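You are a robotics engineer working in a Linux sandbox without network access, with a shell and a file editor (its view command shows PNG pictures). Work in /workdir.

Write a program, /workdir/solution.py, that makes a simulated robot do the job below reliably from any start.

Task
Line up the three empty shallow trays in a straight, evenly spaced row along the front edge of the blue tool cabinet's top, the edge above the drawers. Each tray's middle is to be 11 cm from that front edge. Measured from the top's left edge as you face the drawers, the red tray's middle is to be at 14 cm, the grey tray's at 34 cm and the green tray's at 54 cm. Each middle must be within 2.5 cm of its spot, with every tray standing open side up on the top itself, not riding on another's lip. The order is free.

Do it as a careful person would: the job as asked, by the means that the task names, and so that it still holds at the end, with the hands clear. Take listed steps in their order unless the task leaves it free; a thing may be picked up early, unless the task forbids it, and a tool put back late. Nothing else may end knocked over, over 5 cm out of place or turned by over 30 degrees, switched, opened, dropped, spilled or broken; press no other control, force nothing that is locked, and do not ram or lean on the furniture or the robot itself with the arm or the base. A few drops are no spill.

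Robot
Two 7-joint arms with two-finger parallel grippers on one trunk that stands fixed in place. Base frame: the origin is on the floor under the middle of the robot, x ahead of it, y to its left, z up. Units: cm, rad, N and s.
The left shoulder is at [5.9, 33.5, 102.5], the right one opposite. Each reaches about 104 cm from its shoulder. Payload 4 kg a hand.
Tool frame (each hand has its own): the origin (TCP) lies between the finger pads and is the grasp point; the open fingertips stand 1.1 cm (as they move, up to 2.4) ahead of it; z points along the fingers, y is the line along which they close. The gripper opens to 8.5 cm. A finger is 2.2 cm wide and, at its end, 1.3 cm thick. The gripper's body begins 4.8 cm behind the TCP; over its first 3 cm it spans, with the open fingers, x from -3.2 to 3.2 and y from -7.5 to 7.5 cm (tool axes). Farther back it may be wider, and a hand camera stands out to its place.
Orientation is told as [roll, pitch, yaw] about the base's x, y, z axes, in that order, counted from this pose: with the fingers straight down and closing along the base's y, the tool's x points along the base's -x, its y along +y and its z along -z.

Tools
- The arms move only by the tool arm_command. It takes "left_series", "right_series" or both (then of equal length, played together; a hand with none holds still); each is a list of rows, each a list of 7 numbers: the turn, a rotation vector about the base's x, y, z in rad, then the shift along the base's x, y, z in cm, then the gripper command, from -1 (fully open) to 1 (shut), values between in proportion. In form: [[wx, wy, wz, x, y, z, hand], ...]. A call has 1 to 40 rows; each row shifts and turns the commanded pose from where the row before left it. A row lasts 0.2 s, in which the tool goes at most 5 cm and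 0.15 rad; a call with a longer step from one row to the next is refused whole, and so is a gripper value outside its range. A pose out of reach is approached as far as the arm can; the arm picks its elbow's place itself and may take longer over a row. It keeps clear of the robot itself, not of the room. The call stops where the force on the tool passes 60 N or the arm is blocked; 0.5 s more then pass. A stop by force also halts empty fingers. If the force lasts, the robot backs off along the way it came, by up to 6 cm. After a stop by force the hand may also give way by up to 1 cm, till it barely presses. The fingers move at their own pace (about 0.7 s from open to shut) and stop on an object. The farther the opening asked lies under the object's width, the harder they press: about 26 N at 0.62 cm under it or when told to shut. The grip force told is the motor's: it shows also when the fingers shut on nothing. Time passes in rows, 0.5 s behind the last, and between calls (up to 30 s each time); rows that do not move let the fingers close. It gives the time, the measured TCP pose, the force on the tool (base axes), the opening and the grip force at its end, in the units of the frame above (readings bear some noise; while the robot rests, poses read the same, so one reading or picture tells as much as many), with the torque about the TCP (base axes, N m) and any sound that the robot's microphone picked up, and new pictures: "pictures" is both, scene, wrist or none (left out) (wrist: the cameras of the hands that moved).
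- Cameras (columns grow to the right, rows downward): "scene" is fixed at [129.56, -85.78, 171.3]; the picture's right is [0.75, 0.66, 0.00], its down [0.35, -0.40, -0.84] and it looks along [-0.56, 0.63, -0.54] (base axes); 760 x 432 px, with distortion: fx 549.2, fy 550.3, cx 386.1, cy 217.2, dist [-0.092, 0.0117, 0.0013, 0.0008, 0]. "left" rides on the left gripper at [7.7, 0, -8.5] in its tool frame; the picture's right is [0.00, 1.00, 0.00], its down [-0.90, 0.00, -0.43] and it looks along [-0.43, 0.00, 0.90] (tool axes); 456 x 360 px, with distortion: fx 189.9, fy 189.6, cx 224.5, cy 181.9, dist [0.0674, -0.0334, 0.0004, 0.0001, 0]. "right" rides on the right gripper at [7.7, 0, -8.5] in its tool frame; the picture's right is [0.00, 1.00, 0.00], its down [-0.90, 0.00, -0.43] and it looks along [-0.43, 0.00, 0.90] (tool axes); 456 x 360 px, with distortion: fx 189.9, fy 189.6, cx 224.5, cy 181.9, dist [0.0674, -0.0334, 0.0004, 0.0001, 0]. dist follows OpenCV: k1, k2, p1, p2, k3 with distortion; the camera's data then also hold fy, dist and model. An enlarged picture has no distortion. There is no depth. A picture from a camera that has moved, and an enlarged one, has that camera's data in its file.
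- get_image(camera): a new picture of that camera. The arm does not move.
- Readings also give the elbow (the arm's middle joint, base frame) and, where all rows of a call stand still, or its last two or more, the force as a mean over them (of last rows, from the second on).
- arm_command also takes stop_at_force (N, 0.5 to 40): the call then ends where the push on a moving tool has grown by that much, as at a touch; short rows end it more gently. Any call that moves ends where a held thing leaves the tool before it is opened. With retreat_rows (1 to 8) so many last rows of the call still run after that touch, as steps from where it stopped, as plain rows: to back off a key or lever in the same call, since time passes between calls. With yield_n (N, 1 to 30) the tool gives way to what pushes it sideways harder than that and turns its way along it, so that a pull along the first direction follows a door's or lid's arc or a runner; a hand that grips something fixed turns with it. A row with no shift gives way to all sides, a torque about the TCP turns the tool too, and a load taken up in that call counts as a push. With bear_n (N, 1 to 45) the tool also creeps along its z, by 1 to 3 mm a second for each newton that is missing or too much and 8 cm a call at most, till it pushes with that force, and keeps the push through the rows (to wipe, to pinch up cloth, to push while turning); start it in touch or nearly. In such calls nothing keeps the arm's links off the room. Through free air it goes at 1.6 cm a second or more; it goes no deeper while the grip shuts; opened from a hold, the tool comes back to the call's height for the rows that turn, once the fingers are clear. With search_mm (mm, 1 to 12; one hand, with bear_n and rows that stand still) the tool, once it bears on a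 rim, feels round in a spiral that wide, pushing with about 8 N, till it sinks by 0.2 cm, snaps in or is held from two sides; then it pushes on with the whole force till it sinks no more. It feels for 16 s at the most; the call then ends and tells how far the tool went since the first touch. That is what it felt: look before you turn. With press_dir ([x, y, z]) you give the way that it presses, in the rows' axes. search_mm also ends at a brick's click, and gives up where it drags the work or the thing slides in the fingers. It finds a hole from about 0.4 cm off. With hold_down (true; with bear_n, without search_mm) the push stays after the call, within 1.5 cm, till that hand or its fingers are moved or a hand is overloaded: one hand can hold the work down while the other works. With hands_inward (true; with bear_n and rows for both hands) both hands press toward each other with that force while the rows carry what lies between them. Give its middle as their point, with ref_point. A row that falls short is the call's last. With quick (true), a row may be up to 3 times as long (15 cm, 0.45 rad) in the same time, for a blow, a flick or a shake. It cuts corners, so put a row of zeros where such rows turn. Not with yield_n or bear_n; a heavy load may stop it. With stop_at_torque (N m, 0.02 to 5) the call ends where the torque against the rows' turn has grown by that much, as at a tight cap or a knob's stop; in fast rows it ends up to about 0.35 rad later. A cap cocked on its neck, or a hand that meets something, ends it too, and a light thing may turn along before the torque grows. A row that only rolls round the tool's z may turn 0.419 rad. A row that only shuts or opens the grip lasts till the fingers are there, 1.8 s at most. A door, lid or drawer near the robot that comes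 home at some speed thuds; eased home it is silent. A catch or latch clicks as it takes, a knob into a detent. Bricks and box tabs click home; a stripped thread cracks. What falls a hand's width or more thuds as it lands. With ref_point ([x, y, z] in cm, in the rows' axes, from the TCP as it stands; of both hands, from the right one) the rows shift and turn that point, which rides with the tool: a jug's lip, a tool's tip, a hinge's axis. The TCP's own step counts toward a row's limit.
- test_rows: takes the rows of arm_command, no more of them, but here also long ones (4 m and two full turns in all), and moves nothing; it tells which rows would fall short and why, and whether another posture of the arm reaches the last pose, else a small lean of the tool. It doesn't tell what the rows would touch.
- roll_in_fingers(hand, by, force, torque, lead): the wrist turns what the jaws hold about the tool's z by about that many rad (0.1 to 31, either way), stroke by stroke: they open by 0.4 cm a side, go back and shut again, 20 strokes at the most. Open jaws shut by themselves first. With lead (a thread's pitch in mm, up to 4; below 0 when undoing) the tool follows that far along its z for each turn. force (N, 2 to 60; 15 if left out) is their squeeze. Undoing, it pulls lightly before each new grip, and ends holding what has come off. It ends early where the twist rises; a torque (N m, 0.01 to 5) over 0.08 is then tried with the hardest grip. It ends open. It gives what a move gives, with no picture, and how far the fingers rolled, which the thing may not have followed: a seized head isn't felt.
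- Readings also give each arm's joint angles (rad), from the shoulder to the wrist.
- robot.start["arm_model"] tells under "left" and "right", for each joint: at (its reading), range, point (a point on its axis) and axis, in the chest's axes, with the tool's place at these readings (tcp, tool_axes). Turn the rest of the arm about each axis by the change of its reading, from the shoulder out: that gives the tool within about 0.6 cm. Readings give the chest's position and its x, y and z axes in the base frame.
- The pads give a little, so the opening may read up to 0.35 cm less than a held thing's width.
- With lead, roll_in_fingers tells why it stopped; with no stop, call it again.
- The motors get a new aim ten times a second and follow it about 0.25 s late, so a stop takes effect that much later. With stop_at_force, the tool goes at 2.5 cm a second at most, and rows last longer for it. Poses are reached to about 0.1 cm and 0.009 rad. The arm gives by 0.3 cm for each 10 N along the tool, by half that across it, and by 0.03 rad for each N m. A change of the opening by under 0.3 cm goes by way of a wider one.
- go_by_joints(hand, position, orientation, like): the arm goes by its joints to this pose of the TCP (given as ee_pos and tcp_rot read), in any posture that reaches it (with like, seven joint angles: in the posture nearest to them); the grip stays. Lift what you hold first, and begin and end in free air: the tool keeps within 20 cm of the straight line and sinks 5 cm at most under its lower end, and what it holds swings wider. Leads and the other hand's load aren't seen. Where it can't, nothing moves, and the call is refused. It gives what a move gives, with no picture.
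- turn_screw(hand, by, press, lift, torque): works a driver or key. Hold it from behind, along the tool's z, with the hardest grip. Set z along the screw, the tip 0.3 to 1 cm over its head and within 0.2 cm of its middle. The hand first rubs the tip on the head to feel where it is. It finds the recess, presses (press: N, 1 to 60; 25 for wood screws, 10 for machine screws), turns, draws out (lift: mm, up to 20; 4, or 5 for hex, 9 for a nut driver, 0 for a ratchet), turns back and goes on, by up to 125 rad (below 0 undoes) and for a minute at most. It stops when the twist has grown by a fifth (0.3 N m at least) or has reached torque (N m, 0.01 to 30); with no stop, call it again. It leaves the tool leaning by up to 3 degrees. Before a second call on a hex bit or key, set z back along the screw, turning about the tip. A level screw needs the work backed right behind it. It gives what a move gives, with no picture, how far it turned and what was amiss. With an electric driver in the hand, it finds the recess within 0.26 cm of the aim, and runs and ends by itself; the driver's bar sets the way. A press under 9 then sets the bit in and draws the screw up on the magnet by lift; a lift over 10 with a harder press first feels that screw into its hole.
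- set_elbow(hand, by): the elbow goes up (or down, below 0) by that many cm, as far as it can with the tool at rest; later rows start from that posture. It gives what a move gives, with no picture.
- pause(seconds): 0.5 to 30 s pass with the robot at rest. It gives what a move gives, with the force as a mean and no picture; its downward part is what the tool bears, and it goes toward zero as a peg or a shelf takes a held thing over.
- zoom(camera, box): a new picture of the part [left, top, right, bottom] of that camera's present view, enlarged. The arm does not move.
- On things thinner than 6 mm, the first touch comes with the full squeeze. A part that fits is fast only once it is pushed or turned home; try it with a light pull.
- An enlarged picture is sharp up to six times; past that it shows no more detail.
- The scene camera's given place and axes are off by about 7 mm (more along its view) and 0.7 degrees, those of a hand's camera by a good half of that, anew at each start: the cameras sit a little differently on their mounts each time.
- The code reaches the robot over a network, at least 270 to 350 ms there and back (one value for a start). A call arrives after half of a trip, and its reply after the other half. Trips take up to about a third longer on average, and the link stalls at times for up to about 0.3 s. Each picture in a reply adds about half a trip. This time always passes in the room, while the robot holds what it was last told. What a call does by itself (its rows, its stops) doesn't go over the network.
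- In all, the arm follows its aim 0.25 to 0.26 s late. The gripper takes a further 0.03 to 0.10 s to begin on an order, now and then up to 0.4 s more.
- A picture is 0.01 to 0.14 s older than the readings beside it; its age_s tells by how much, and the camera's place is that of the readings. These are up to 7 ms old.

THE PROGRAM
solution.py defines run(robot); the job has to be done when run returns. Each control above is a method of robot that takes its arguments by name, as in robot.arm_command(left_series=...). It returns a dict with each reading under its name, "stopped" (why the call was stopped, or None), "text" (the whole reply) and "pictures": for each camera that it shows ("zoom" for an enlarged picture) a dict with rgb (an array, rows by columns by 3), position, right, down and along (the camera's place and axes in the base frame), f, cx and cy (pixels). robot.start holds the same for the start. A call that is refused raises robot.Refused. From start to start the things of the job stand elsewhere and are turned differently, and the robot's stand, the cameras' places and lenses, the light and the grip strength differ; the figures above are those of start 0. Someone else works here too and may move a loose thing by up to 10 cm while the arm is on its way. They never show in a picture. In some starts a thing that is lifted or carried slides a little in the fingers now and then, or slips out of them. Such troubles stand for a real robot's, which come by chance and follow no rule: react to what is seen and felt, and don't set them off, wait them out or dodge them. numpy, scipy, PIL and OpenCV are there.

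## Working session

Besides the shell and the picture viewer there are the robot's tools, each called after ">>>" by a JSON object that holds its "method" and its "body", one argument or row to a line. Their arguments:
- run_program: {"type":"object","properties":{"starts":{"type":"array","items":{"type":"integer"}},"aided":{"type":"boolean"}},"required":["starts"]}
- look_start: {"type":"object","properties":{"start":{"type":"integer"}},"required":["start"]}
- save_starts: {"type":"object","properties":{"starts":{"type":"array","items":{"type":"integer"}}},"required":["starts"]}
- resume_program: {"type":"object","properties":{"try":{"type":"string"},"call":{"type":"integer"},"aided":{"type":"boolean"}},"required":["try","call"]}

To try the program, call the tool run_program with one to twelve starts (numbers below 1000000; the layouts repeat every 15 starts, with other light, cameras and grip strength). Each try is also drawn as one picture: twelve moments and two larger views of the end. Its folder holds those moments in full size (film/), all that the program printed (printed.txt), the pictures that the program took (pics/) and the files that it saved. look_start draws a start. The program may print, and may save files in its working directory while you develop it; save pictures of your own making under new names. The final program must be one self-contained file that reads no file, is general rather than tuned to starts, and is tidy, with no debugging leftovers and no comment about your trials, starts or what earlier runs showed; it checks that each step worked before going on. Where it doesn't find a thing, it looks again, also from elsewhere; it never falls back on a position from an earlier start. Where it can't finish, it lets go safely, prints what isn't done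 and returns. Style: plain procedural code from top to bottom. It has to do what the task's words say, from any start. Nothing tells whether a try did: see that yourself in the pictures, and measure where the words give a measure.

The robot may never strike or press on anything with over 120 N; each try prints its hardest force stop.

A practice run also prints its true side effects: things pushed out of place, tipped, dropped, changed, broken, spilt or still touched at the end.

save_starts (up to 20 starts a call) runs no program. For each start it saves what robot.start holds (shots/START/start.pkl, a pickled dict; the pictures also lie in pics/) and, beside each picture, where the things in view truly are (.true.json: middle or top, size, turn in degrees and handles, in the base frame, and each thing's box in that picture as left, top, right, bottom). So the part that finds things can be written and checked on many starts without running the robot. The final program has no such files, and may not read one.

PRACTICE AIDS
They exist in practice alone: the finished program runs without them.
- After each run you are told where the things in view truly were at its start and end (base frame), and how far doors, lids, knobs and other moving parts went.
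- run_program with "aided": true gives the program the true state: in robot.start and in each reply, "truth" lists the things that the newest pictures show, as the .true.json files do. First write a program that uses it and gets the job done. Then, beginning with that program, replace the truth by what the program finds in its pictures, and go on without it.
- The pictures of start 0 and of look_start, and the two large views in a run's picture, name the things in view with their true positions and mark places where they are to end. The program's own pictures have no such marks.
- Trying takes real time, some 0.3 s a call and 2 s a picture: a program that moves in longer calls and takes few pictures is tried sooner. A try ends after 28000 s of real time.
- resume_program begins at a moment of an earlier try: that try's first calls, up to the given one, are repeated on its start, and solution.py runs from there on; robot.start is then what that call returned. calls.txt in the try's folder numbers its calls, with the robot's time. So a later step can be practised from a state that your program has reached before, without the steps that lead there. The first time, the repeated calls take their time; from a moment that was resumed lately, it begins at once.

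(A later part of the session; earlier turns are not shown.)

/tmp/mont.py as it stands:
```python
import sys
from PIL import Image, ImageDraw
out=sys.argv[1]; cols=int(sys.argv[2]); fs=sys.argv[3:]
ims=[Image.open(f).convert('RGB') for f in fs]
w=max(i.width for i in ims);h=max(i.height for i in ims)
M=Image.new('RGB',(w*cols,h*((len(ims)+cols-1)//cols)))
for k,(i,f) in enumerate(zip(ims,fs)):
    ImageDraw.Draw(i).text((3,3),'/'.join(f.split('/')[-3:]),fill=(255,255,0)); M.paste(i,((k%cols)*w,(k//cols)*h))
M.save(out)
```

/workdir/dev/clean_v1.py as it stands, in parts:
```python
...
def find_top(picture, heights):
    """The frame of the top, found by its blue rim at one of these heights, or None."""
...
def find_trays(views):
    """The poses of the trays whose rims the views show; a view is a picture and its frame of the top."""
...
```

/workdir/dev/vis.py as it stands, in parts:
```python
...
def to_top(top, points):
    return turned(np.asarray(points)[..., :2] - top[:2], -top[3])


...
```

>>> {"method": "run_program", "body": {
  "starts": [105,110,106,112]
}}

```text
start 105: the program ran to its end; ended at 216 s after 114 calls; force stops 0; side effects: none; picture: runs/008_start105/film.png
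truly, at the start (base frame, cm): reject tray middle [62.4, -3.4, 97.6], turned -45.0 degrees; tool cabinet top top [67.5, 3.8, 96.0], turned -45.0 degrees; blanks tray middle [75.0, 3.8, 97.6], turned -45.0 degrees; finished parts tray middle [52.3, 23.3, 97.6], turned -45.0 degrees; top tool cabinet drawer middle [59.7, -3.9, 84.1], slid to 0.0 (shut 0.0, open 37.5)
truly, at the end (base frame, cm): reject tray middle [44.8, 9.0, 97.6], turned -45.0 degrees; tool cabinet top top [67.5, 3.8, 96.0], turned -45.0 degrees; blanks tray middle [58.9, -5.1, 97.6], turned -45.0 degrees; finished parts tray middle [73.3, -18.9, 97.6], turned -45.0 degrees
truly, parts that move: top tool cabinet drawer slides from 0 (shut) to 375 (open) mm: 0 at the start, 0 to 0 on the way, 0 at the end; second tool cabinet drawer slides from 0 (shut) to 375 (open) mm: 0 at the start, 0 to 0 on the way, 0 at the end
d tray, right hand: it slipped out of the fingers
Seen: green 9.2 from the left, 26.0 from the front, grey 39.0 from the left, 28.2 from the front, red 26.5 from the left, 9.8 from the front
   move red {'hand': 'right', 'wall': 0, 'place': [7.35, 0.0], 'lean': 0.3} [[-7.5, -13.2, 0.0], [-20.0, -12.0, 0.0], [-20.0, -12.0, 0.0], [-20.0, -12.0, 0.0]]
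   grip z 99.41 w 0.29 F 24.5
   stop 101.3 stopped in row 10 (right hand): the held thing left the tool; the commanded pose is now the measured one w 0.0 z 103.44 F [0.5, 0.4, 0.8]
The red tray, right hand: it slipped out of the fingers
Seen: green 9.4 from the left, 26.1 from the front, grey 39.0 from the left, 28.2 from the front, red 18.8 from the left, 10.5 from the front
   move red {'hand': 'left', 'wall': 1, 'place': [0.0, 5.35], 'lean': 0.3} [[-15.2, -12.5, 0.0], [-15.2, -12.5, 0.0], [-15.2, -12.5, 0.0], [-20.0, -12.0, 0.0]]
   grip z 99.41 w 0.29 F 25.3
   stop 132.4 stopped in row 13 (left hand): the force on the tool changed by as much as was asked; the commanded pose now lies on the row's line, as far along as the tool got w 0.29 z 99.43 F [-1.0, -0.6, -0.2]
The red tray, left hand: set down
Seen: green 9.2 from the left, 26.0 from the front, grey 39.0 from the left, 28.2 from the front, red 13.8 from the left, 11.0 from the front
   move grey {'hand': 'left', 'wall': 3, 'place': [0.0, -5.35], 'lean': 0.5} [[5.0, 5.2, 0.0], [0.0, -12.0, 0.0], [0.0, -12.0, 0.0], [0.0, -12.0, 0.0]]
   grip z 99.42 w 0.28 F 25.1
   stop 167.7 stopped in row 13 (left hand): the force on the tool changed by as much as was asked; the commanded pose now lies on the row's line, as far along as the tool got w 0.28 z 99.39 F [-0.4, 1.0, -0.3]
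The grey tray, left hand: set down
Seen: green 9.2 from the left, 26.0 from the front, grey 34.0 from the left, 11.0 from the front, red 14.0 from the left, 11.2 from the front
   move green {'hand': 'right', 'wall': 0, 'place': [7.35, 0.0], 'lean': 0.8} [[-24.8, 3.0, 0.0], [-24.0, 3.0, 0.0], [18.0, 3.0, 0.0], [20.0, -12.0, 0.0]]
   grip z 99.24 w 0.31 F 24.9
   stop 205.8 stopped in row 13 (right hand): the force on the tool changed by as much as was asked; the commanded pose now lies on the row's line, as far along as the tool got w 0.28 z 99.18 F [0.3, -1.1, -0.2]
The green tray, right hand: set down
Seen: green 54.2 from the left, 11.2 from the front, grey 34.0 from the left, 11.0 from the front, red 14.0 from the left, 11.0 from the front
Done: the three trays stand at their spots.

start 110: the program ran to its end; ended at 335 s after 187 calls; force stops 0; side effects: none; picture: runs/008_start110/film.png
truly, at the start (base frame, cm): reject tray middle [72.8, -1.1, 97.6], turned -45.0 degrees; tool cabinet top top [74.5, 3.8, 96.0], turned -45.0 degrees; blanks tray middle [84.1, 7.8, 97.6], turned -45.0 degrees; finished parts tray middle [66.5, 17.8, 97.6], turned -45.0 degrees; top tool cabinet drawer middle [66.8, -3.9, 84.1], slid to 0.0 (shut 0.0, open 37.5)
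truly, at the end (base frame, cm): reject tray middle [51.7, 9.7, 97.6], turned -45.0 degrees; tool cabinet top top [74.5, 3.8, 96.0], turned -45.0 degrees; blanks tray middle [65.9, -4.4, 97.6], turned -45.0 degrees; finished parts tray middle [80.2, -18.4, 97.6], turned -45.0 degrees
truly, parts that move: top tool cabinet drawer slides from 0 (shut) to 375 (open) mm: 0 at the start, 0 to 0 on the way, 0 at the end; second tool cabinet drawer slides from 0 (shut) to 375 (open) mm: 0 at the start, 0 to 0 on the way, 0 at the end; third tool cabinet drawer slides from 0 (shut) to 375 (open) mm: 0 at the start, 0 to 0 on the way, 0 at the end
the tool got w 0.31 z 99.35 F [0.4, -0.5, 0.6]
The grey tray, right hand: set down
Seen: green 18.1 from the left, 27.2 from the front, grey 33.4 from the left, 11.2 from the front, red 13.5 from the left, 11.5 from the front
   move green {'hand': 'right', 'wall': 2, 'place': [-7.35, 0.0], 'lean': 0.65} [[-15.9, 4.2, 0.0], [-15.9, 4.2, 0.0], [18.0, 3.0, 0.0], [20.0, -12.0, 0.0]]
   grip z 99.38 w 0.30 F 20.2
   stop 234.4 stopped in row 16 (right hand): the held thing left the tool; the commanded pose is now the measured one w 0.0 z 103.31 F [0.5, -0.9, 0.1]
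The green tray, right hand: it slipped out of the fingers
Seen: green 30.7 from the left, 27.0 from the front, grey 33.4 from the left, 11.2 from the front, red 13.5 from the left, 11.5 from the front
   move green {'hand': 'left', 'wall': 3, 'place': [-2.5, -5.35], 'lean': 0.8} [[-3.3, 4.0, 0.1], [12.0, 3.0, 0.1], [18.0, 3.0, 0.0], [20.0, -12.0, 0.0]]
   grip z 99.27 w 0.31 F 20.4
   stop 261.0 stopped in row 1 (left hand): the held thing left the tool; the commanded pose is now the measured one w 0.0 z 103.33 F [-0.4, 0.0, 0.7]
The green tray, left hand: it slipped out of the fingers
Seen: green 30.3 from the left, 27.1 from the front, grey 33.4 from the left, 11.5 from the front, red 13.5 from the left, 11.5 from the front
   move green {'hand': 'right', 'wall': 0, 'place': [7.35, -2.5], 'lean': 0.8} [[-3.7, 4.1, 0.1], [-3.7, 4.1, 0.1], [15.0, 3.0, 0.0], [20.0, -12.0, 0.0]]
   grip z 99.29 w 0.26 F 20.3
   stop 296.6 stopped in row 12 (right hand): the force on the tool changed by as much as was asked; the commanded pose now lies on the row's line, as far along as the tool got w 0.28 z 99.59 F [-0.4, 0.0, 0.7]
The green tray, right hand: set down
Seen: green 53.2 from the left, 9.8 from the front, grey 33.8 from the left, 11.2 from the front, red 13.5 from the left, 11.5 from the front
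   move green {'hand': 'right', 'wall': 0, 'place': [7.35, 0.0], 'lean': 0.8} [[19.2, -13.2, 0.0], [19.2, -13.2, 0.0], [19.2, -13.2, 0.0], [20.0, -12.0, 0.0]]
   grip z 99.28 w 0.31 F 20.4
   stop 326.5 stopped in row 13 (right hand): the force on the tool changed by as much as was asked; the commanded pose now lies on the row's line, as far along as the tool got w 0.29 z 99.24 F [-0.7, 1.1, 0.4]
The green tray, right hand: set down
Seen: green 53.8 from the left, 11.2 from the front, grey 33.4 from the left, 11.5 from the front, red 13.5 from the left, 11.5 from the front
Done: the three trays stand at their spots.

start 106: the program ran to its end; ended at 131 s after 64 calls; force stops 0; side effects: none; picture: runs/008_start106/film.png
truly, at the start (base frame, cm): reject tray middle [65.4, -4.9, 97.6], turned -45.0 degrees; tool cabinet top top [71.0, 0.3, 96.0], turned -45.0 degrees; blanks tray middle [78.5, -0.3, 97.6], turned -45.0 degrees; finished parts tray middle [59.0, 23.7, 97.6], turned -45.0 degrees; top tool cabinet drawer middle [63.3, -7.4, 84.1], slid to 0.0 (shut 0.0, open 37.5)
truly, at the end (base frame, cm): reject tray middle [48.5, 5.9, 97.6], turned -45.0 degrees; tool cabinet top top [71.0, 0.3, 96.0], turned -45.0 degrees; blanks tray middle [62.8, -8.3, 97.6], turned -45.0 degrees; finished parts tray middle [77.0, -22.5, 97.6], turned -46.0 degrees
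truly, parts that move: top tool cabinet drawer slides from 0 (shut) to 375 (open) mm: 0 at the start, 0 to 0 on the way, 0 at the end; second tool cabinet drawer slides from 0 (shut) to 375 (open) mm: 0 at the start, 0 to 0 on the way, 0 at the end; third tool cabinet drawer slides from 0 (shut) to 375 (open) mm: 0 at the start, 0 to 0 on the way, 0 at the end
Seen: green 8.8 from the left, 31.5 from the front, grey 39.5 from the left, 28.0 from the front, red 33.5 from the left, 15.5 from the front
   move red {'hand': 'left', 'wall': 3, 'place': [0.0, -5.35], 'lean': 0.5} [[-0.5, -7.5, 0.0], [0.0, -9.0, 0.0], [0.0, -9.0, 0.0], [-20.0, -12.0, 0.0]]
   grip z 99.41 w 0.29 F 25.1
   stop 51.0 stopped in row 12 (left hand): the force on the tool changed by as much as was asked; the commanded pose now lies on the row's line, as far along as the tool got w 0.29 z 99.58 F [-0.1, -0.7, 1.1]
The red tray, left hand: set down
Seen: green 9.0 from the left, 31.2 from the front, grey 39.5 from the left, 28.0 from the front, red 14.0 from the left, 11.5 from the front
   move grey {'hand': 'left', 'wall': 3, 'place': [0.0, -5.35], 'lean': 0.65} [[5.5, 5.0, 0.0], [0.0, -12.0, 0.0], [0.0, -12.0, 0.0], [0.0, -12.0, 0.0]]
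   grip z 99.36 w 0.31 F 25.5
   stop 83.5 stopped in row 13 (left hand): the force on the tool changed by as much as was asked; the commanded pose now lies on the row's line, as far along as the tool got w 0.29 z 99.36 F [0.2, 0.7, 1.3]
The grey tray, left hand: set down
Seen: green 8.8 from the left, 31.5 from the front, grey 33.8 from the left, 11.5 from the front, red 13.8 from the left, 11.4 from the front
   move green {'hand': 'left', 'wall': 3, 'place': [0.0, -5.35], 'lean': 0.8} [[-25.2, 8.5, 0.0], [6.0, 3.0, 0.0], [18.0, 3.0, 0.0], [20.0, -12.0, 0.0]]
   grip z 99.25 w 0.33 F 24.9
   stop 119.9 stopped in row 12 (left hand): the force on the tool changed by as much as was asked; the commanded pose now lies on the row's line, as far along as the tool got w 0.26 z 99.41 F [0.2, 0.1, 0.9]
The green tray, left hand: set down
Seen: green 54.0 from the left, 11.2 from the front, grey 33.8 from the left, 11.5 from the front, red 13.8 from the left, 11.5 from the front
Done: the three trays stand at their spots.

start 112: the program ran to its end; ended at 133 s after 64 calls; force stops 0; side effects: none; picture: runs/008_start112/film.png
truly, at the start (base frame, cm): reject tray middle [59.4, -2.0, 97.6], turned -45.0 degrees; tool cabinet top top [67.5, 3.8, 96.0], turned -45.0 degrees; blanks tray middle [73.0, 8.6, 97.6], turned -45.0 degrees; finished parts tray middle [53.7, 23.4, 97.6], turned -45.0 degrees; top tool cabinet drawer middle [59.7, -3.9, 84.1], slid to 0.0 (shut 0.0, open 37.5)
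truly, at the end (base frame, cm): reject tray middle [44.5, 8.8, 97.6], turned -45.0 degrees; tool cabinet top top [67.5, 3.8, 96.0], turned -45.0 degrees; blanks tray middle [58.3, -5.1, 97.6], turned -45.0 degrees; finished parts tray middle [72.7, -19.5, 97.6], turned -45.0 degrees
truly, parts that move: top tool cabinet drawer slides from 0 (shut) to 375 (open) mm: 0 at the start, 0 to 0 on the way, 0 at the end; second tool cabinet drawer slides from 0 (shut) to 375 (open) mm: 0 at the start, 0 to 0 on the way, 0 at the end; third tool cabinet drawer slides from 0 (shut) to 375 (open) mm: 0 at the start, 0 to 0 on the way, 0 at the end
Seen: green 10.0 from the left, 27.2 from the front, grey 34.5 from the left, 30.2 from the front, red 32.2 from the left, 13.5 from the front
   move red {'hand': 'left', 'wall': 3, 'place': [0.0, -5.35], 'lean': 0.3} [[-1.8, -9.5, 0.0], [-20.0, -12.0, 0.0], [-20.0, -12.0, 0.0], [-20.0, -12.0, 0.0]]
   grip z 99.39 w 0.29 F 28.2
   stop 51.4 stopped in row 12 (left hand): the force on the tool changed by as much as was asked; the commanded pose now lies on the row's line, as far along as the tool got w 0.29 z 99.4 F [-0.8, 0.3, -0.3]
The red tray, left hand: set down
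Seen: green 10.0 from the left, 27.2 from the front, grey 34.5 from the left, 30.2 from the front, red 14.0 from the left, 10.8 from the front
   move grey {'hand': 'left', 'wall': 3, 'place': [0.0, -5.35], 'lean': 0.5} [[0.5, 7.2, 0.0], [0.0, -12.0, 0.0], [0.0, -12.0, 0.0], [0.0, -12.0, 0.0]]
   grip z 99.41 w 0.30 F 27.4
   stop 84.8 stopped in row 13 (left hand): the force on the tool changed by as much as was asked; the commanded pose now lies on the row's line, as far along as the tool got w 0.3 z 99.43 F [0.2, 0.2, 0.2]
The grey tray, left hand: set down
Seen: green 10.0 from the left, 27.2 from the front, grey 33.2 from the left, 10.8 from the front, red 14.2 from the left, 11.0 from the front
   move green {'hand': 'left', 'wall': 3, 'place': [0.0, -5.35], 'lean': 0.8} [[-24.0, 4.2, 0.0], [15.0, 3.0, 0.0], [18.0, 0.0, 0.0], [20.0, -12.0, 0.0]]
   grip z 99.25 w 0.28 F 28.3
   stop 121.5 stopped in row 12 (left hand): the force on the tool changed by as much as was asked; the commanded pose now lies on the row's line, as far along as the tool got w 0.28 z 99.24 F [-0.3, -0.8, -0.5]
The green tray, left hand: set down
Seen: green 54.0 from the left, 10.5 from the front, grey 34.0 from the left, 10.8 from the front, red 14.0 from the left, 10.8 from the front
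Done: the three trays stand at their spots.
```

```bash
cd /workdir && cut -c1-220 runs/008_start105/printed.txt | head -20; echo; cut -c1-220 runs/008_start110/printed.txt | head -24
```

```text
Seen: green 9.2 from the left, 26.0 from the front, grey 39.0 from the left, 28.5 from the front, red 35.2 from the left, 14.5 from the front
   move red {'hand': 'left', 'wall': 3, 'place': [0.0, -5.35], 'lean': 0.3} [[1.2, -8.5, 0.0], [-9.0, -12.0, 0.0], [-9.0, -12.0, 0.0], [-20.0, -12.0, 0.0]]
The red tray, left hand: the fingers came down on something
Seen: green 9.2 from the left, 26.0 from the front, grey 39.0 from the left, 28.2 from the front, red 27.8 from the left, 8.8 from the front
   move red {'hand': 'right', 'wall': 2, 'place': [-7.35, 0.0], 'lean': 0.3} [[-6.2, -14.2, 0.0], [-9.0, -12.0, 0.0], [-9.0, -12.0, 0.0], [-20.0, -12.0, 0.0]]
   grip z 99.40 w 0.27 F 25.3
   stop 72.2 stopped in row 7 (right hand): the held thing left the tool; the commanded pose is now the measured one w 0.0 z 103.41 F [-1.7, 1.7, 0.3]
The red tray, right hand: it slipped out of the fingers
Seen: green 9.2 from the left, 26.0 from the front, grey 39.0 from the left, 28.2 from the front, red 26.5 from the left, 9.8 from the front
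   move red {'hand': 'right', 'wall': 0, 'place': [7.35, 0.0], 'lean': 0.3} [[-7.5, -13.2, 0.0], [-20.0, -12.0, 0.0], [-20.0, -12.0, 0.0], [-20.0, -12.0, 0.0]]
   grip z 99.41 w 0.29 F 24.5
   stop 101.3 stopped in row 10 (right hand): the held thing left the tool; the commanded pose is now the measured one w 0.0 z 103.44 F [0.5, 0.4, 0.8]
The red tray, right hand: it slipped out of the fingers
Seen: green 9.4 from the left, 26.1 from the front, grey 39.0 from the left, 28.2 from the front, red 18.8 from the left, 10.5 from the front
   move red {'hand': 'left', 'wall': 1, 'place': [0.0, 5.35], 'lean': 0.3} [[-15.2, -12.5, 0.0], [-15.2, -12.5, 0.0], [-15.2, -12.5, 0.0], [-20.0, -12.0, 0.0]]
   grip z 99.41 w 0.29 F 25.3
   stop 132.4 stopped in row 13 (left hand): the force on the tool changed by as much as was asked; the commanded pose now lies on the row's line, as far along as the tool got w 0.29 z 99.43 F [-1.0, -0.6, -0.2]
The red tray, left hand: set down
Seen: green 9.2 from the left, 26.0 from the front, grey 39.0 from the left, 28.2 from the front, red 13.8 from the left, 11.0 from the front
   move grey {'hand': 'left', 'wall': 3, 'place': [0.0, -5.35], 'lean': 0.5} [[5.0, 5.2, 0.0], [0.0, -12.0, 0.0], [0.0, -12.0, 0.0], [0.0, -12.0, 0.0]]

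Seen: green 18.3 from the left, 27.5 from the front, grey 38.0 from the left, 33.0 from the front, red 36.2 from the left, 18.2 from the front
   move red {'hand': 'left', 'wall': 3, 'place': [0.0, -5.35], 'lean': 0.5} [[2.2, -4.8, 0.0], [3.0, -9.0, 0.0], [-12.0, -12.0, 0.0], [-20.0, -12.0, 0.0]]
   grip z 99.41 w 0.28 F 20.5
The red tray, left hand: it slipped out of the fingers
Seen: green 18.3 from the left, 27.2 from the front, grey 38.0 from the left, 33.0 from the front, red 17.8 from the left, 11.2 from the front
   move red {'hand': 'left', 'wall': 1, 'place': [0.0, 5.35], 'lean': 0.3} [[-16.2, -11.8, 0.0], [-16.2, -11.8, 0.0], [-16.2, -11.8, 0.0], [-20.0, -12.0, 0.0]]
   grip z 99.40 w 0.27 F 20.2
   stop 77.4 stopped in row 6 (left hand): the force on the tool changed by as much as was asked; the commanded pose now lies on the row's line, as far along as the tool got w 0.0 z 101.79 F [-1.1, -0.1, 2.5]
   stop 78.7 stopped in row 2 (left hand): the force on the tool changed by as much as was asked; the commanded pose now lies on the row's line, as far along as the tool got w 0.0 z 101.79 F [-0.3, 0.2, 0.8]
The red tray, left hand: set down
Seen: green 18.1 from the left, 27.2 from the front, grey 38.2 from the left, 33.0 from the front, red 14.2 from the left, 12.5 from the front
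   move red {'hand': 'right', 'wall': 2, 'place': [-7.35, 0.0], 'lean': 0.3} [[-19.8, -10.5, 0.0], [-19.8, -10.5, 0.0], [-19.8, -10.5, 0.0], [-20.0, -12.0, 0.0]]
   grip z 99.40 w 0.24 F 20.3
   stop 110.0 stopped in row 13 (right hand): the force on the tool changed by as much as was asked; the commanded pose now lies on the row's line, as far along as the tool got w 0.24 z 99.41 F [-0.4, -0.6, 0.6]
The red tray, right hand: set down
Seen: green 18.1 from the left, 27.2 from the front, grey 38.0 from the left, 33.0 from the front, red 13.5 from the left, 11.5 from the front
   move grey {'hand': 'left', 'wall': 3, 'place': [0.0, -5.35], 'lean': 0.8} [[4.0, 10.0, 0.0], [3.0, -9.0, 0.0], [0.0, -12.0, 0.0], [0.0, -12.0, 0.0]]
   grip z 99.27 w 0.30 F 20.0
   stop 143.8 stopped in row 7 (left hand): the force on the tool changed by as much as was asked; the commanded pose now lies on the row's line, as far along as the tool got w 0.0 z 101.62 F [-0.2, 0.6, 0.6]
   stop 145.2 stopped in row 3 (left hand): the force on the tool changed by as much as was asked; the commanded pose now lies on the row's line, as far along as the tool got w 0.0 z 101.61 F [0.6, 0.3, 1.7]
The grey tray, left hand: set down
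Seen: green 18.1 from the left, 27.2 from the front, grey 33.8 from the left, 13.0 from the front, red 13.5 from the left, 11.5 from the front
   move grey {'hand': 'left', 'wall': 3, 'place': [0.0, -5.35], 'lean': 0.5} [[-0.2, -10.0, 0.0], [0.0, -12.0, 0.0], [0.0, -12.0, 0.0], [0.0, -12.0, 0.0]]
   grip z 99.41 w 0.34 F 20.0
```

View /workdir/runs/008_start110/film.png

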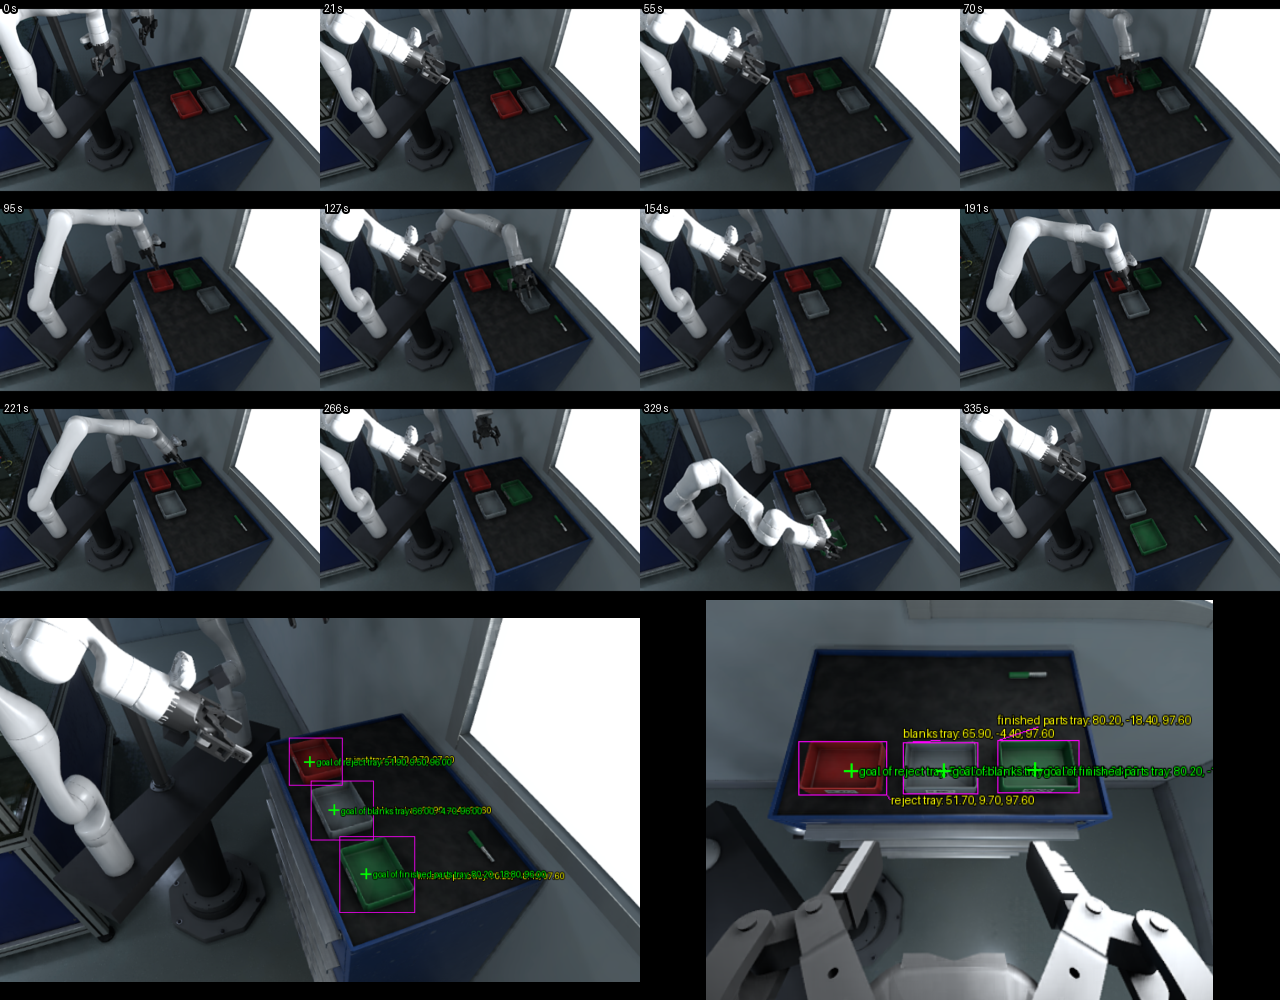

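```bash
cd /workdir && ls runs/008_start105/pics | head -40; sed -n 1,30p runs/008_start105/calls.txt
```

```text
000_left.json
000_left.png
000_right.json
000_right.png
000_scene.json
000_scene.png
001_scene.json
001_scene.png
004_left.json
004_left.png
007_right.json
007_right.png
008_scene.json
008_scene.png
009_right.json
009_right.png
013_left.json
013_left.png
014_right.json
014_right.png
015_scene.json
015_scene.png
019_left.json
019_left.png
020_right.json
020_right.png
021_scene.json
021_scene.png
030_left.json
030_left.png
031_right.json
031_right.png
032_scene.json
032_scene.png
036_left.json
036_left.png
037_right.json
037_right.png
038_scene.json
038_scene.png
1 0.2 s get_image
2 9.7 s go_by_joints
3 10.1 s get_image
4 18.8 s go_by_joints
5 19.2 s get_image
6 22.0 s get_image
7 24.4 s get_image
8 25.9 s go_by_joints
9 27.3 s go_by_joints
10 27.6 s get_image
11 28.2 s get_image
12 28.7 s get_image
13 33.2 s test_rows
14 37.6 s arm_command
15 38.0 s get_image
16 38.5 s get_image
17 39.0 s get_image
18 42.5 s arm_command
19 43.9 s arm_command
20 44.9 s arm_command
21 46.3 s arm_command
22 49.0 s arm_command
23 52.0 s go_by_joints
24 52.3 s get_image
25 52.8 s get_image
26 53.3 s get_image
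27 56.6 s test_rows
28 59.9 s arm_command
29 60.2 s get_image
30 60.7 s get_image
```

```bash
cd /workdir/runs/008_start105/pics && python3 /tmp/mont.py /tmp/m.png 3 013_left.png 014_right.png 015_scene.png 019_left.png 020_right.png 021_scene.png 030_left.png 031_right.png 032_scene.png
```

```text
(no output)
```

View /tmp/m.png

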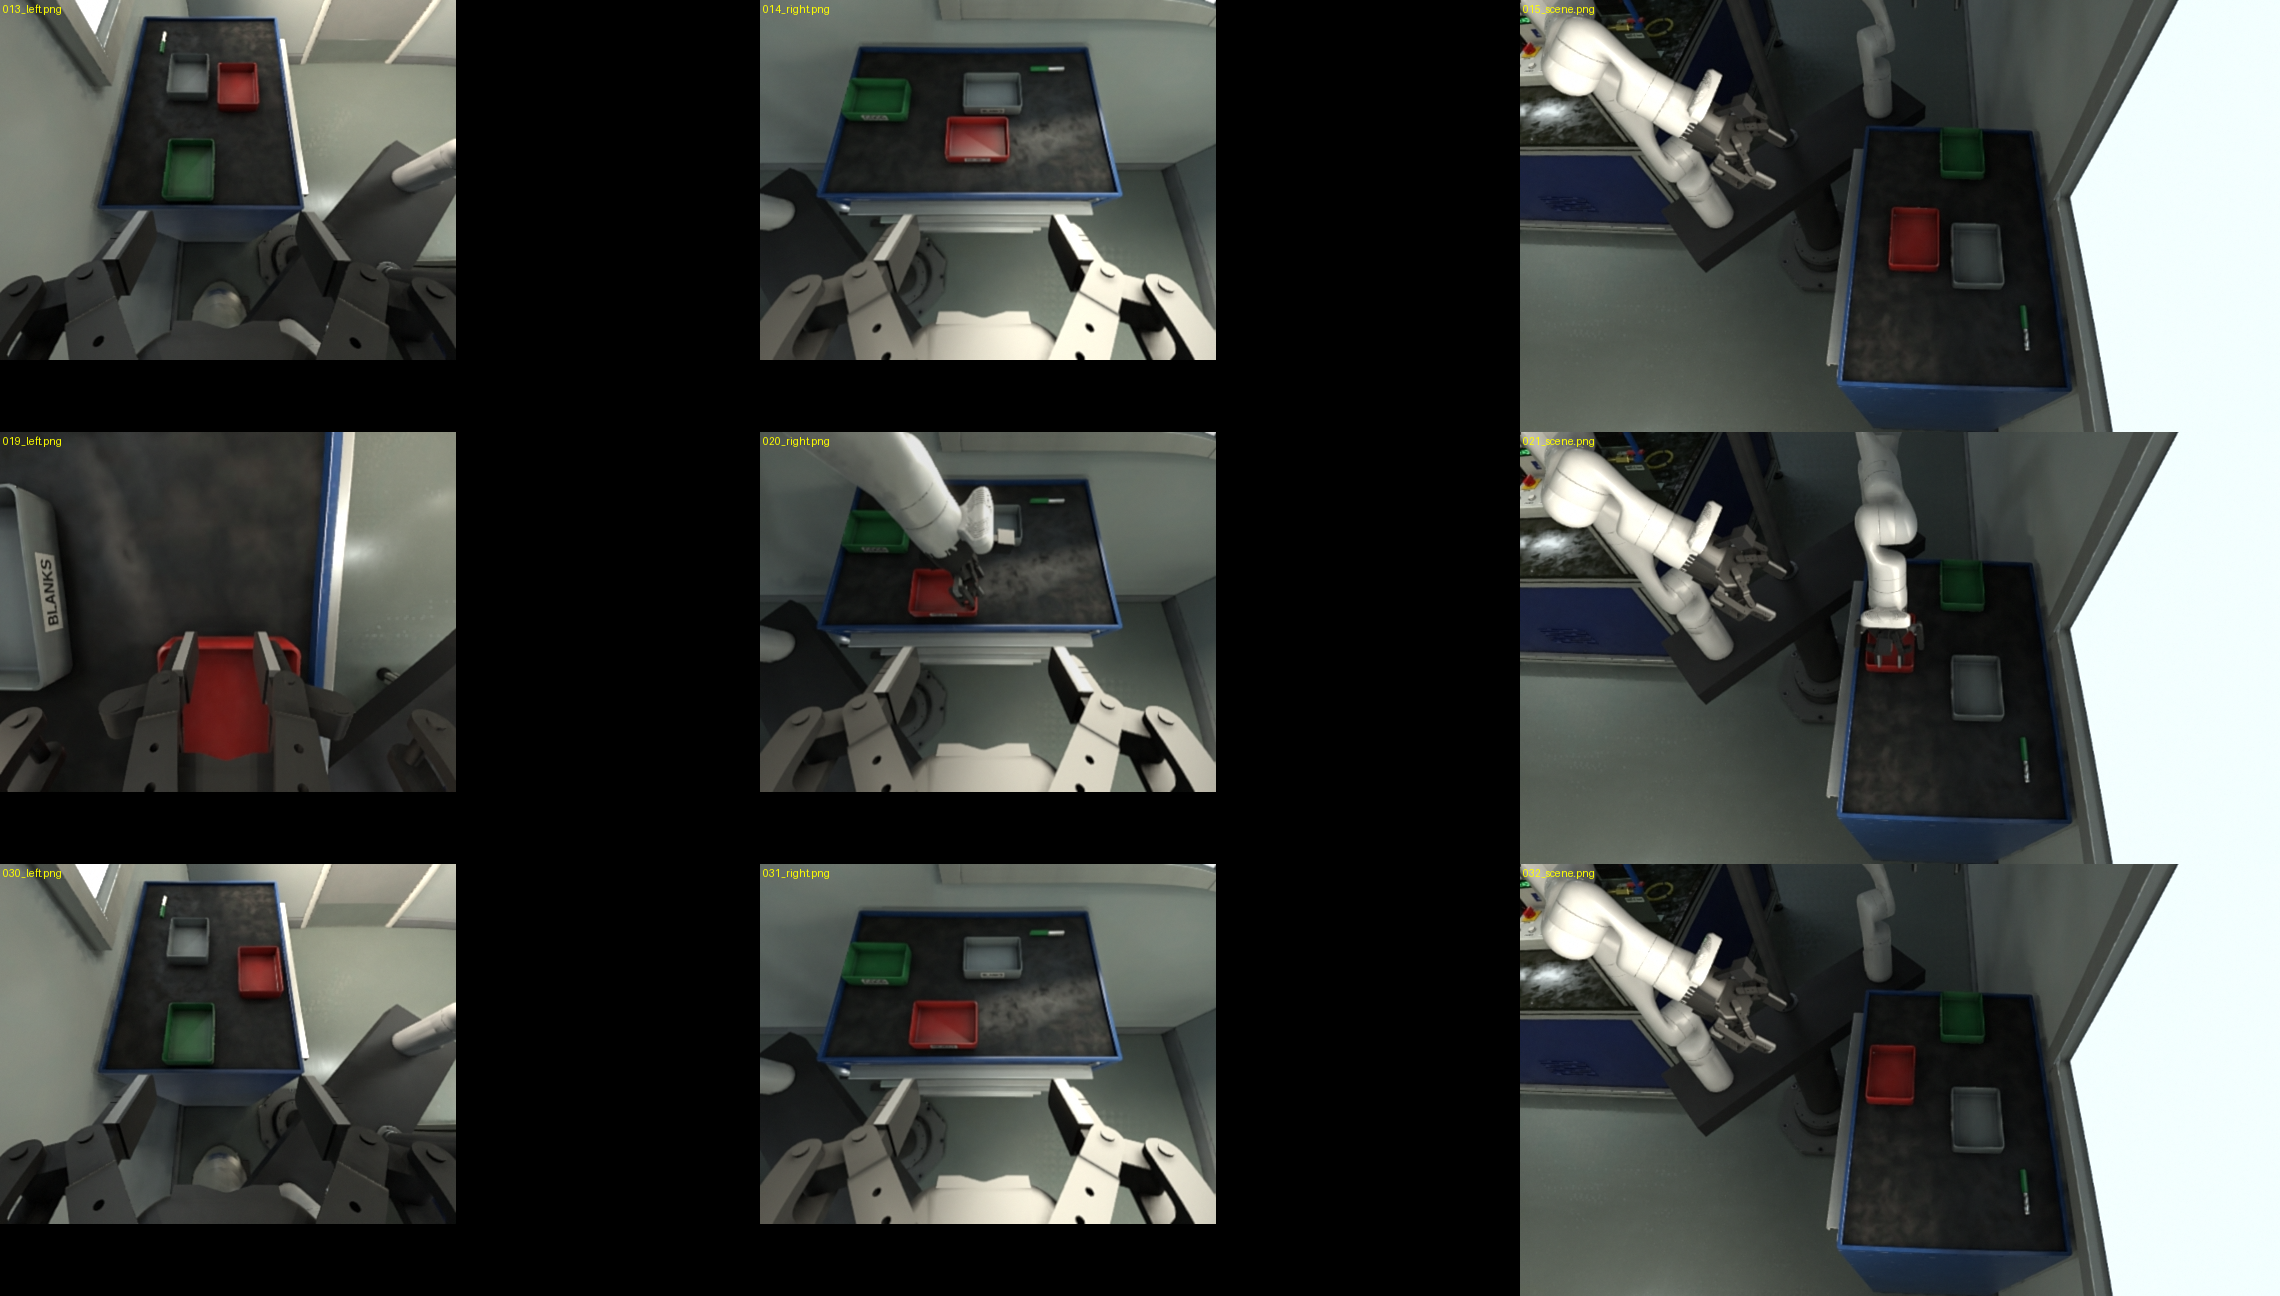

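```bash
cd /workdir && cat runs/008_start105/pics/019_left.json | head -c 900; echo; cat > dev/t7.py <<'EOF'
import sys, json, glob, os, numpy as np, importlib.util
from PIL import Image
spec=importlib.util.spec_from_file_location("s", os.environ.get("SOL","/workdir/dev/clean_v1.py")); S=importlib.util.module_from_spec(spec); spec.loader.exec_module(S)
def load(p):
    j=json.load(open(p[:-4]+".json")); j={k:(np.array(v) if isinstance(v,list) else v) for k,v in j.items()}
    j["rgb"]=np.array(Image.open(p).convert("RGB")); return j
if __name__=="__main__":
    d="/workdir/runs/008_start105/pics/"
    fr={c:S.find_top(load(d+n),np.arange(90,102.1,1.5)) for c,n in (("left","013_left.png"),("right","014_right.png"),("scene","015_scene.png"))}
    print(fr)
    V=[(load(d+n),fr[c]) for c,n in (("left","019_left.png"),("right","020_right.png"),("scene","021_scene.png"))]
    print("all",S.find_trays(V))
    for v in V: print(S.find_trays([v]))
    print(S.find_trays(V[1:]))
EOF
python3 dev/t7.py
```

```text
{"position": [61.71, -10.73, 113.64], "right": [-0.7111, -0.703, -0.0022], "down": [-0.6962, 0.7038, 0.1415], "along": [-0.0979, 0.1021, -0.99], "f": 189.9, "cx": 224.5, "cy": 181.9, "fy": 189.6, "dist": [0.0674, -0.0334, 0.0004, 0.0001, 0], "model": "radial", "age_s": 0.018}
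{'left': array([67.0687032 ,  3.55351134, 96.42640572, -0.78868978]), 'right': array([67.42961466,  3.45215455, 95.36465915, -0.78484246]), 'scene': array([68.64603576,  3.87223472, 98.61594362, -0.79461253])}
all {'green': array([-24.75,   3.25,   0.  ]), 'grey': array([5.07230436, 5.18017649, 0.03490659])}
{}
{'red': array([ -6.7435105 , -14.02319743,  -0.03490659]), 'green': array([-24.89752193,   3.37096449,  -0.03490659])}
{'red': array([ -4.75236336, -14.57660943,   0.10471976]), 'grey': array([4.75, 5.25, 0.  ]), 'green': array([-24.,   3.,   0.])}
{'green': array([-24.75,   3.25,   0.  ]), 'grey': array([4.82245665, 5.17145162, 0.03490659]), 'red': array([ -6.2441462 , -14.73340213,   0.10471976])}
```

```bash
cd /workdir && cat dev/t5.py; echo ------; cat dev/t6.py; ls -la /tmp/sets.pkl runs/005_start0; nproc
```

```text
import sys,pickle; sys.path.insert(0,'dev')
import vis
from vis import *
cv2.setNumThreads(1)
np.set_printoptions(precision=2,suppress=True,linewidth=200)
sets=[s for s in pickle.load(open('/tmp/sets.pkl','rb')) if s[1] in('close','right','left+right+scene')]
for K,M,B in eval(sys.argv[1]):
    vis.K,vis.M,vis.B=K,M,B
    R={}
    for f,k,views,tr in sets:
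        b=find_trays(views)
        for n in tr:
            e=b[n][1]-tr[n]; e[2]=np.degrees(wrap(e[2],np.pi))
            R.setdefault((k[:6],n=='grey'),[]).append([*e,b[n][0]])
    print(K,M,B)
    for k,v in R.items():
        v=np.array(v); print('  ',k,'max',np.abs(v[:,:3]).max(0),'score',v[:,3].min().round(2),np.median(v[:,3]).round(2))
------
import sys,pickle,time; sys.path.insert(0,'.')
from solution import *
np.set_printoptions(precision=2,suppress=True,linewidth=200)
sets=[s for s in pickle.load(open('/tmp/sets.pkl','rb')) if s[1] in('left+right+scene',)]
sh={'left':np.array([5.9,33.5,102.5]),'right':np.array([5.9,-33.5,102.5])}
spots={n:np.array([*(s-TOP/2),0]) for n,s in SPOTS.items()}
for f,k,views,tr in sets:
    t0=time.time();b=find_trays(views); cl=find_clutter(views,b); t1=time.time()
    print(f[5:16],max(np.linalg.norm(b[n][:2]-tr[n][:2]) for n in tr).round(2),shows_drawers(*views[1]),[(p[:2].round(0).tolist(),s.round(0).tolist()) for p,s in cl],round(t1-t0,1))
    top=(views[0][1]+views[1][1])/2
    for it in range(8):
        a=[n for n in b if not alike(b[n],spots[n],1.4,.12)]
        if not a: break
        t0=time.time();ms=[m for n in a for m in plan_moves(n,b,cl,spots,top,sh)]
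        m=min(ms,key=lambda m:m['cost']);g=m['grasp']
        if it>1 or f[14] in '05': print('    ',m['name'],g['hand'],g['wall'],g['place'],g['lean'],round(m['cost']),np.array(m['way'])[:,:2].round(0).tolist(),round(time.time()-t0,1))
        b[m['name']]=m['way'][-1]
-rw-r--r-- 1 agent agent 47330559 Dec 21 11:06 /tmp/sets.pkl

runs/005_start0:
total 6664
drwxr-xr-x  4 agent agent    4096 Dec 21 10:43 .
drwxr-xr-x 24 agent agent    4096 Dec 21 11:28 ..
-rw-r--r--  1 agent agent     145 Jan  1  1970 calls.txt
drwxr-xr-x  2 agent agent    4096 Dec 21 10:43 film
-rw-r--r--  1 agent agent  855275 Jan  1  1970 film.png
-rw-r--r--  1 agent agent 5937527 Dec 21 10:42 log.pkl
drwxr-xr-x  2 agent agent    4096 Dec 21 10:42 pics
-rw-r--r--  1 agent agent    1727 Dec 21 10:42 printed.txt
-rw-r--r--  1 agent agent    2273 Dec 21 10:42 solution.py
2
```

```bash
cd /workdir && cat > dev/mkhover.py <<'EOF'
import sys, glob, os, pickle; sys.path.insert(0,'/workdir/dev')
from t7 import *
out=pickle.load(open('/tmp/hover.pkl','rb')) if os.path.exists('/tmp/hover.pkl') else []
have={o[0] for o in out}
for d in sys.argv[1:]:
    if d in have: continue
    P=sorted(glob.glob(d+'/pics/*.png')); P=[p for p in P if not os.path.basename(p).startswith('000')]
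    cam=lambda p:os.path.basename(p)[4:-4]
    fr={c:S.find_top(load(p),np.arange(90,102.1,1.5)) for p in P[1:4] for c in [cam(p)]}
    T=[P[i:i+3] for i in range(4,len(P)-2) if [cam(p) for p in P[i:i+3]]==['left','right','scene']]
    prev=None
    for t in T:
        z=[load(p)['position'][2] for p in t[:2]]
        if min(z)>122: prev=t
        else:
            ref=S.find_trays([(load(p),fr[cam(p)]) for p in prev])
            out.append((d,t,fr,ref,int(np.argmin(z))))
    print(d,len(T),flush=True)
pickle.dump(out,open('/tmp/hover.pkl','wb'))
EOF
time python3 dev/mkhover.py runs/007_start* runs/008_start*
cat > dev/t8.py <<'EOF'
import sys, glob, os, pickle; sys.path.insert(0,'/workdir/dev')
from t7 import *
np.set_printoptions(precision=1,suppress=True,linewidth=200)
for d,t,fr,ref,h in pickle.load(open('/tmp/hover.pkl','rb')):
    V=[(load(p),fr[c]) for p,c in zip(t,('left','right','scene'))]
    tip=S.to_top(V[h][1],V[h][0]['position']+13*V[h][0]['along'])
    name=min(ref,key=lambda n:np.linalg.norm(ref[n][:2]-tip))
    cut=[(dict(p,rgb=p['rgb'][:200]) if k<2 else p,f) for k,(p,f) in enumerate(V)]
    line=f"{d[9:]:9s} {t[0][-12:-9]} {name:5s} "
    for vs in (V,[v for k,v in enumerate(V) if k!=h],cut):
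        r=S.find_trays(vs)
        line+=" | "+" ".join((f"{np.linalg.norm(r[n][:2]-ref[n][:2]):4.1f}" if n in r else "  --")+("*" if n==name else " ") for n in sorted(ref))
    print(line,flush=True)
EOF
time python3 dev/t8.py
```

```text
runs/007_start0 13
runs/007_start10 7
runs/007_start5 9
runs/008_start105 13
runs/008_start106 7
runs/008_start110 21
runs/008_start112 7
start0    016 red    |  0.2   0.4   0.0* |  0.2   0.4   0.2* |  0.2   0.3   0.0*
start0    039 grey   |   --   0.2*  0.2  |   --   0.0*  0.2  |   --   0.0*  0.2 
start0    062 green  |  0.0*  0.2   0.2  |  0.4*  0.2   0.2  |  0.2*  0.2   0.0 
start0    082 green  |  0.4*  0.5   0.3  |  0.4*  0.5   0.0  |  0.4*  0.5   0.0 
start0    102 green  |  0.1*  0.2   0.0  |  0.4*  0.2   0.2  |  0.3*  0.2   0.2 
start0    121 green  |  0.3*  0.8   0.5  |  0.2*  0.8   0.5  |  0.4*  0.8   0.5 
start10   016 red    |  0.4   0.2   0.6* |  0.4   0.2   0.0* |  0.4   0.1   0.0*
start10   039 grey   |  0.2    --*  0.2  |  0.2    --*  0.2  |  0.2    --*  0.2 
start10   062 green  |  0.5*  0.0   0.2  |  0.2*  0.0   0.2  |  0.5*  0.0   0.2 
start5    016 red    |   --   0.2   0.5* |   --   0.2   0.2* |   --   0.2   0.2*
start5    039 grey   |  0.5    --*  0.2  |  0.5    --*  0.2  |  0.5    --*  0.2 
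start5    062 green  |  0.4*  0.2   0.2  |  0.1*  0.2   0.2  |  0.1*  0.2   0.2 
start5    083 green  |  0.2*  0.2   0.4  |  0.3*  0.2   0.4  |  0.3*  0.2   0.4 
start105  019 red    |  0.2   0.3    --* |  0.2   0.4   9.7* |  0.2   0.3   9.7*
start105  036 red    |  0.0   0.2   0.3* |  0.0   0.2   0.3* |  0.5   0.2   0.3*
start105  057 red    |  0.0   0.2   0.0* |  0.0   0.0   0.4* |  0.5   0.2   0.4*
start105  078 red    |   --   0.2   0.4* |   --   0.2   0.2* |   --   0.2   0.2*
start105  100 grey   |  0.6   0.4*  0.2  |  0.6   0.2*  0.2  |  0.6   0.2*  0.2 
start105  121 green  |  0.5*  0.2   0.4  |   --*  0.2   0.4  |   --*  0.2   0.4 
start106  016 red    |   --   0.0   0.3* |   --   0.2   0.4* |   --   0.2   0.4*
start106  038 grey   |  0.2   0.1*  0.8  |  0.2   0.0*  0.8  |  0.2   0.0*  0.8 
start106  061 green  |  0.4*  0.3   0.3  |  0.5*  0.3   0.1  |  0.2*  0.3   0.0 
start110  016 red    |   --   0.0   0.7* |   --   0.2   0.6* |   --   0.2   0.6*
start110  037 red    |  0.3   0.2   0.2* |  0.6   0.2   0.2* |  0.3   0.2   0.0*
start110  060 red    |  0.7   0.2   0.2* |  0.7   0.2   0.0* |  0.7   0.2   0.0*
start110  082 grey   |  0.3    --*  0.0  |  0.3    --*  0.0  |  0.3    --*  0.0 
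start110  105 grey   |   --   0.8*   --  |   --   0.0*   --  |   --   0.0*   -- 
start110  122 grey   |  0.5   0.1*  0.4  |  0.5   0.3*  0.7  |  0.5   0.1*  0.7 
start110  142 green  |  0.3*  0.6   0.2  |  0.7*  0.6   0.2  |  0.3*  0.6   0.2 
start110  160 green  |  0.8*  0.1   0.0  |  0.5*  0.6   0.0  |  0.5*  0.2   0.0 
start110  178 green  |  0.2*  0.2   0.8  |  0.2*  0.2   0.8  |  0.2*  0.2   0.8 
start110  197 green  |  1.0*  0.3   0.2  |  0.8*  0.3   0.2  |  0.8*  0.3   0.2 
start112  016 red    |   --   0.2   0.2* |   --   0.5   0.2* |   --   0.5   0.2*
start112  039 grey   |  0.2   0.4*  0.2  |  0.2   0.4*  0.2  |  0.2   0.6*  0.2 
start112  062 green  |  0.7*  0.5   0.2  |  0.7*  0.6   0.5  |  0.7*  0.5   0.2 
real	1m15.900s
user	1m26.321s
sys	0m8.212s

real	1m42.239s
user	2m13.167s
sys	0m23.959s
```

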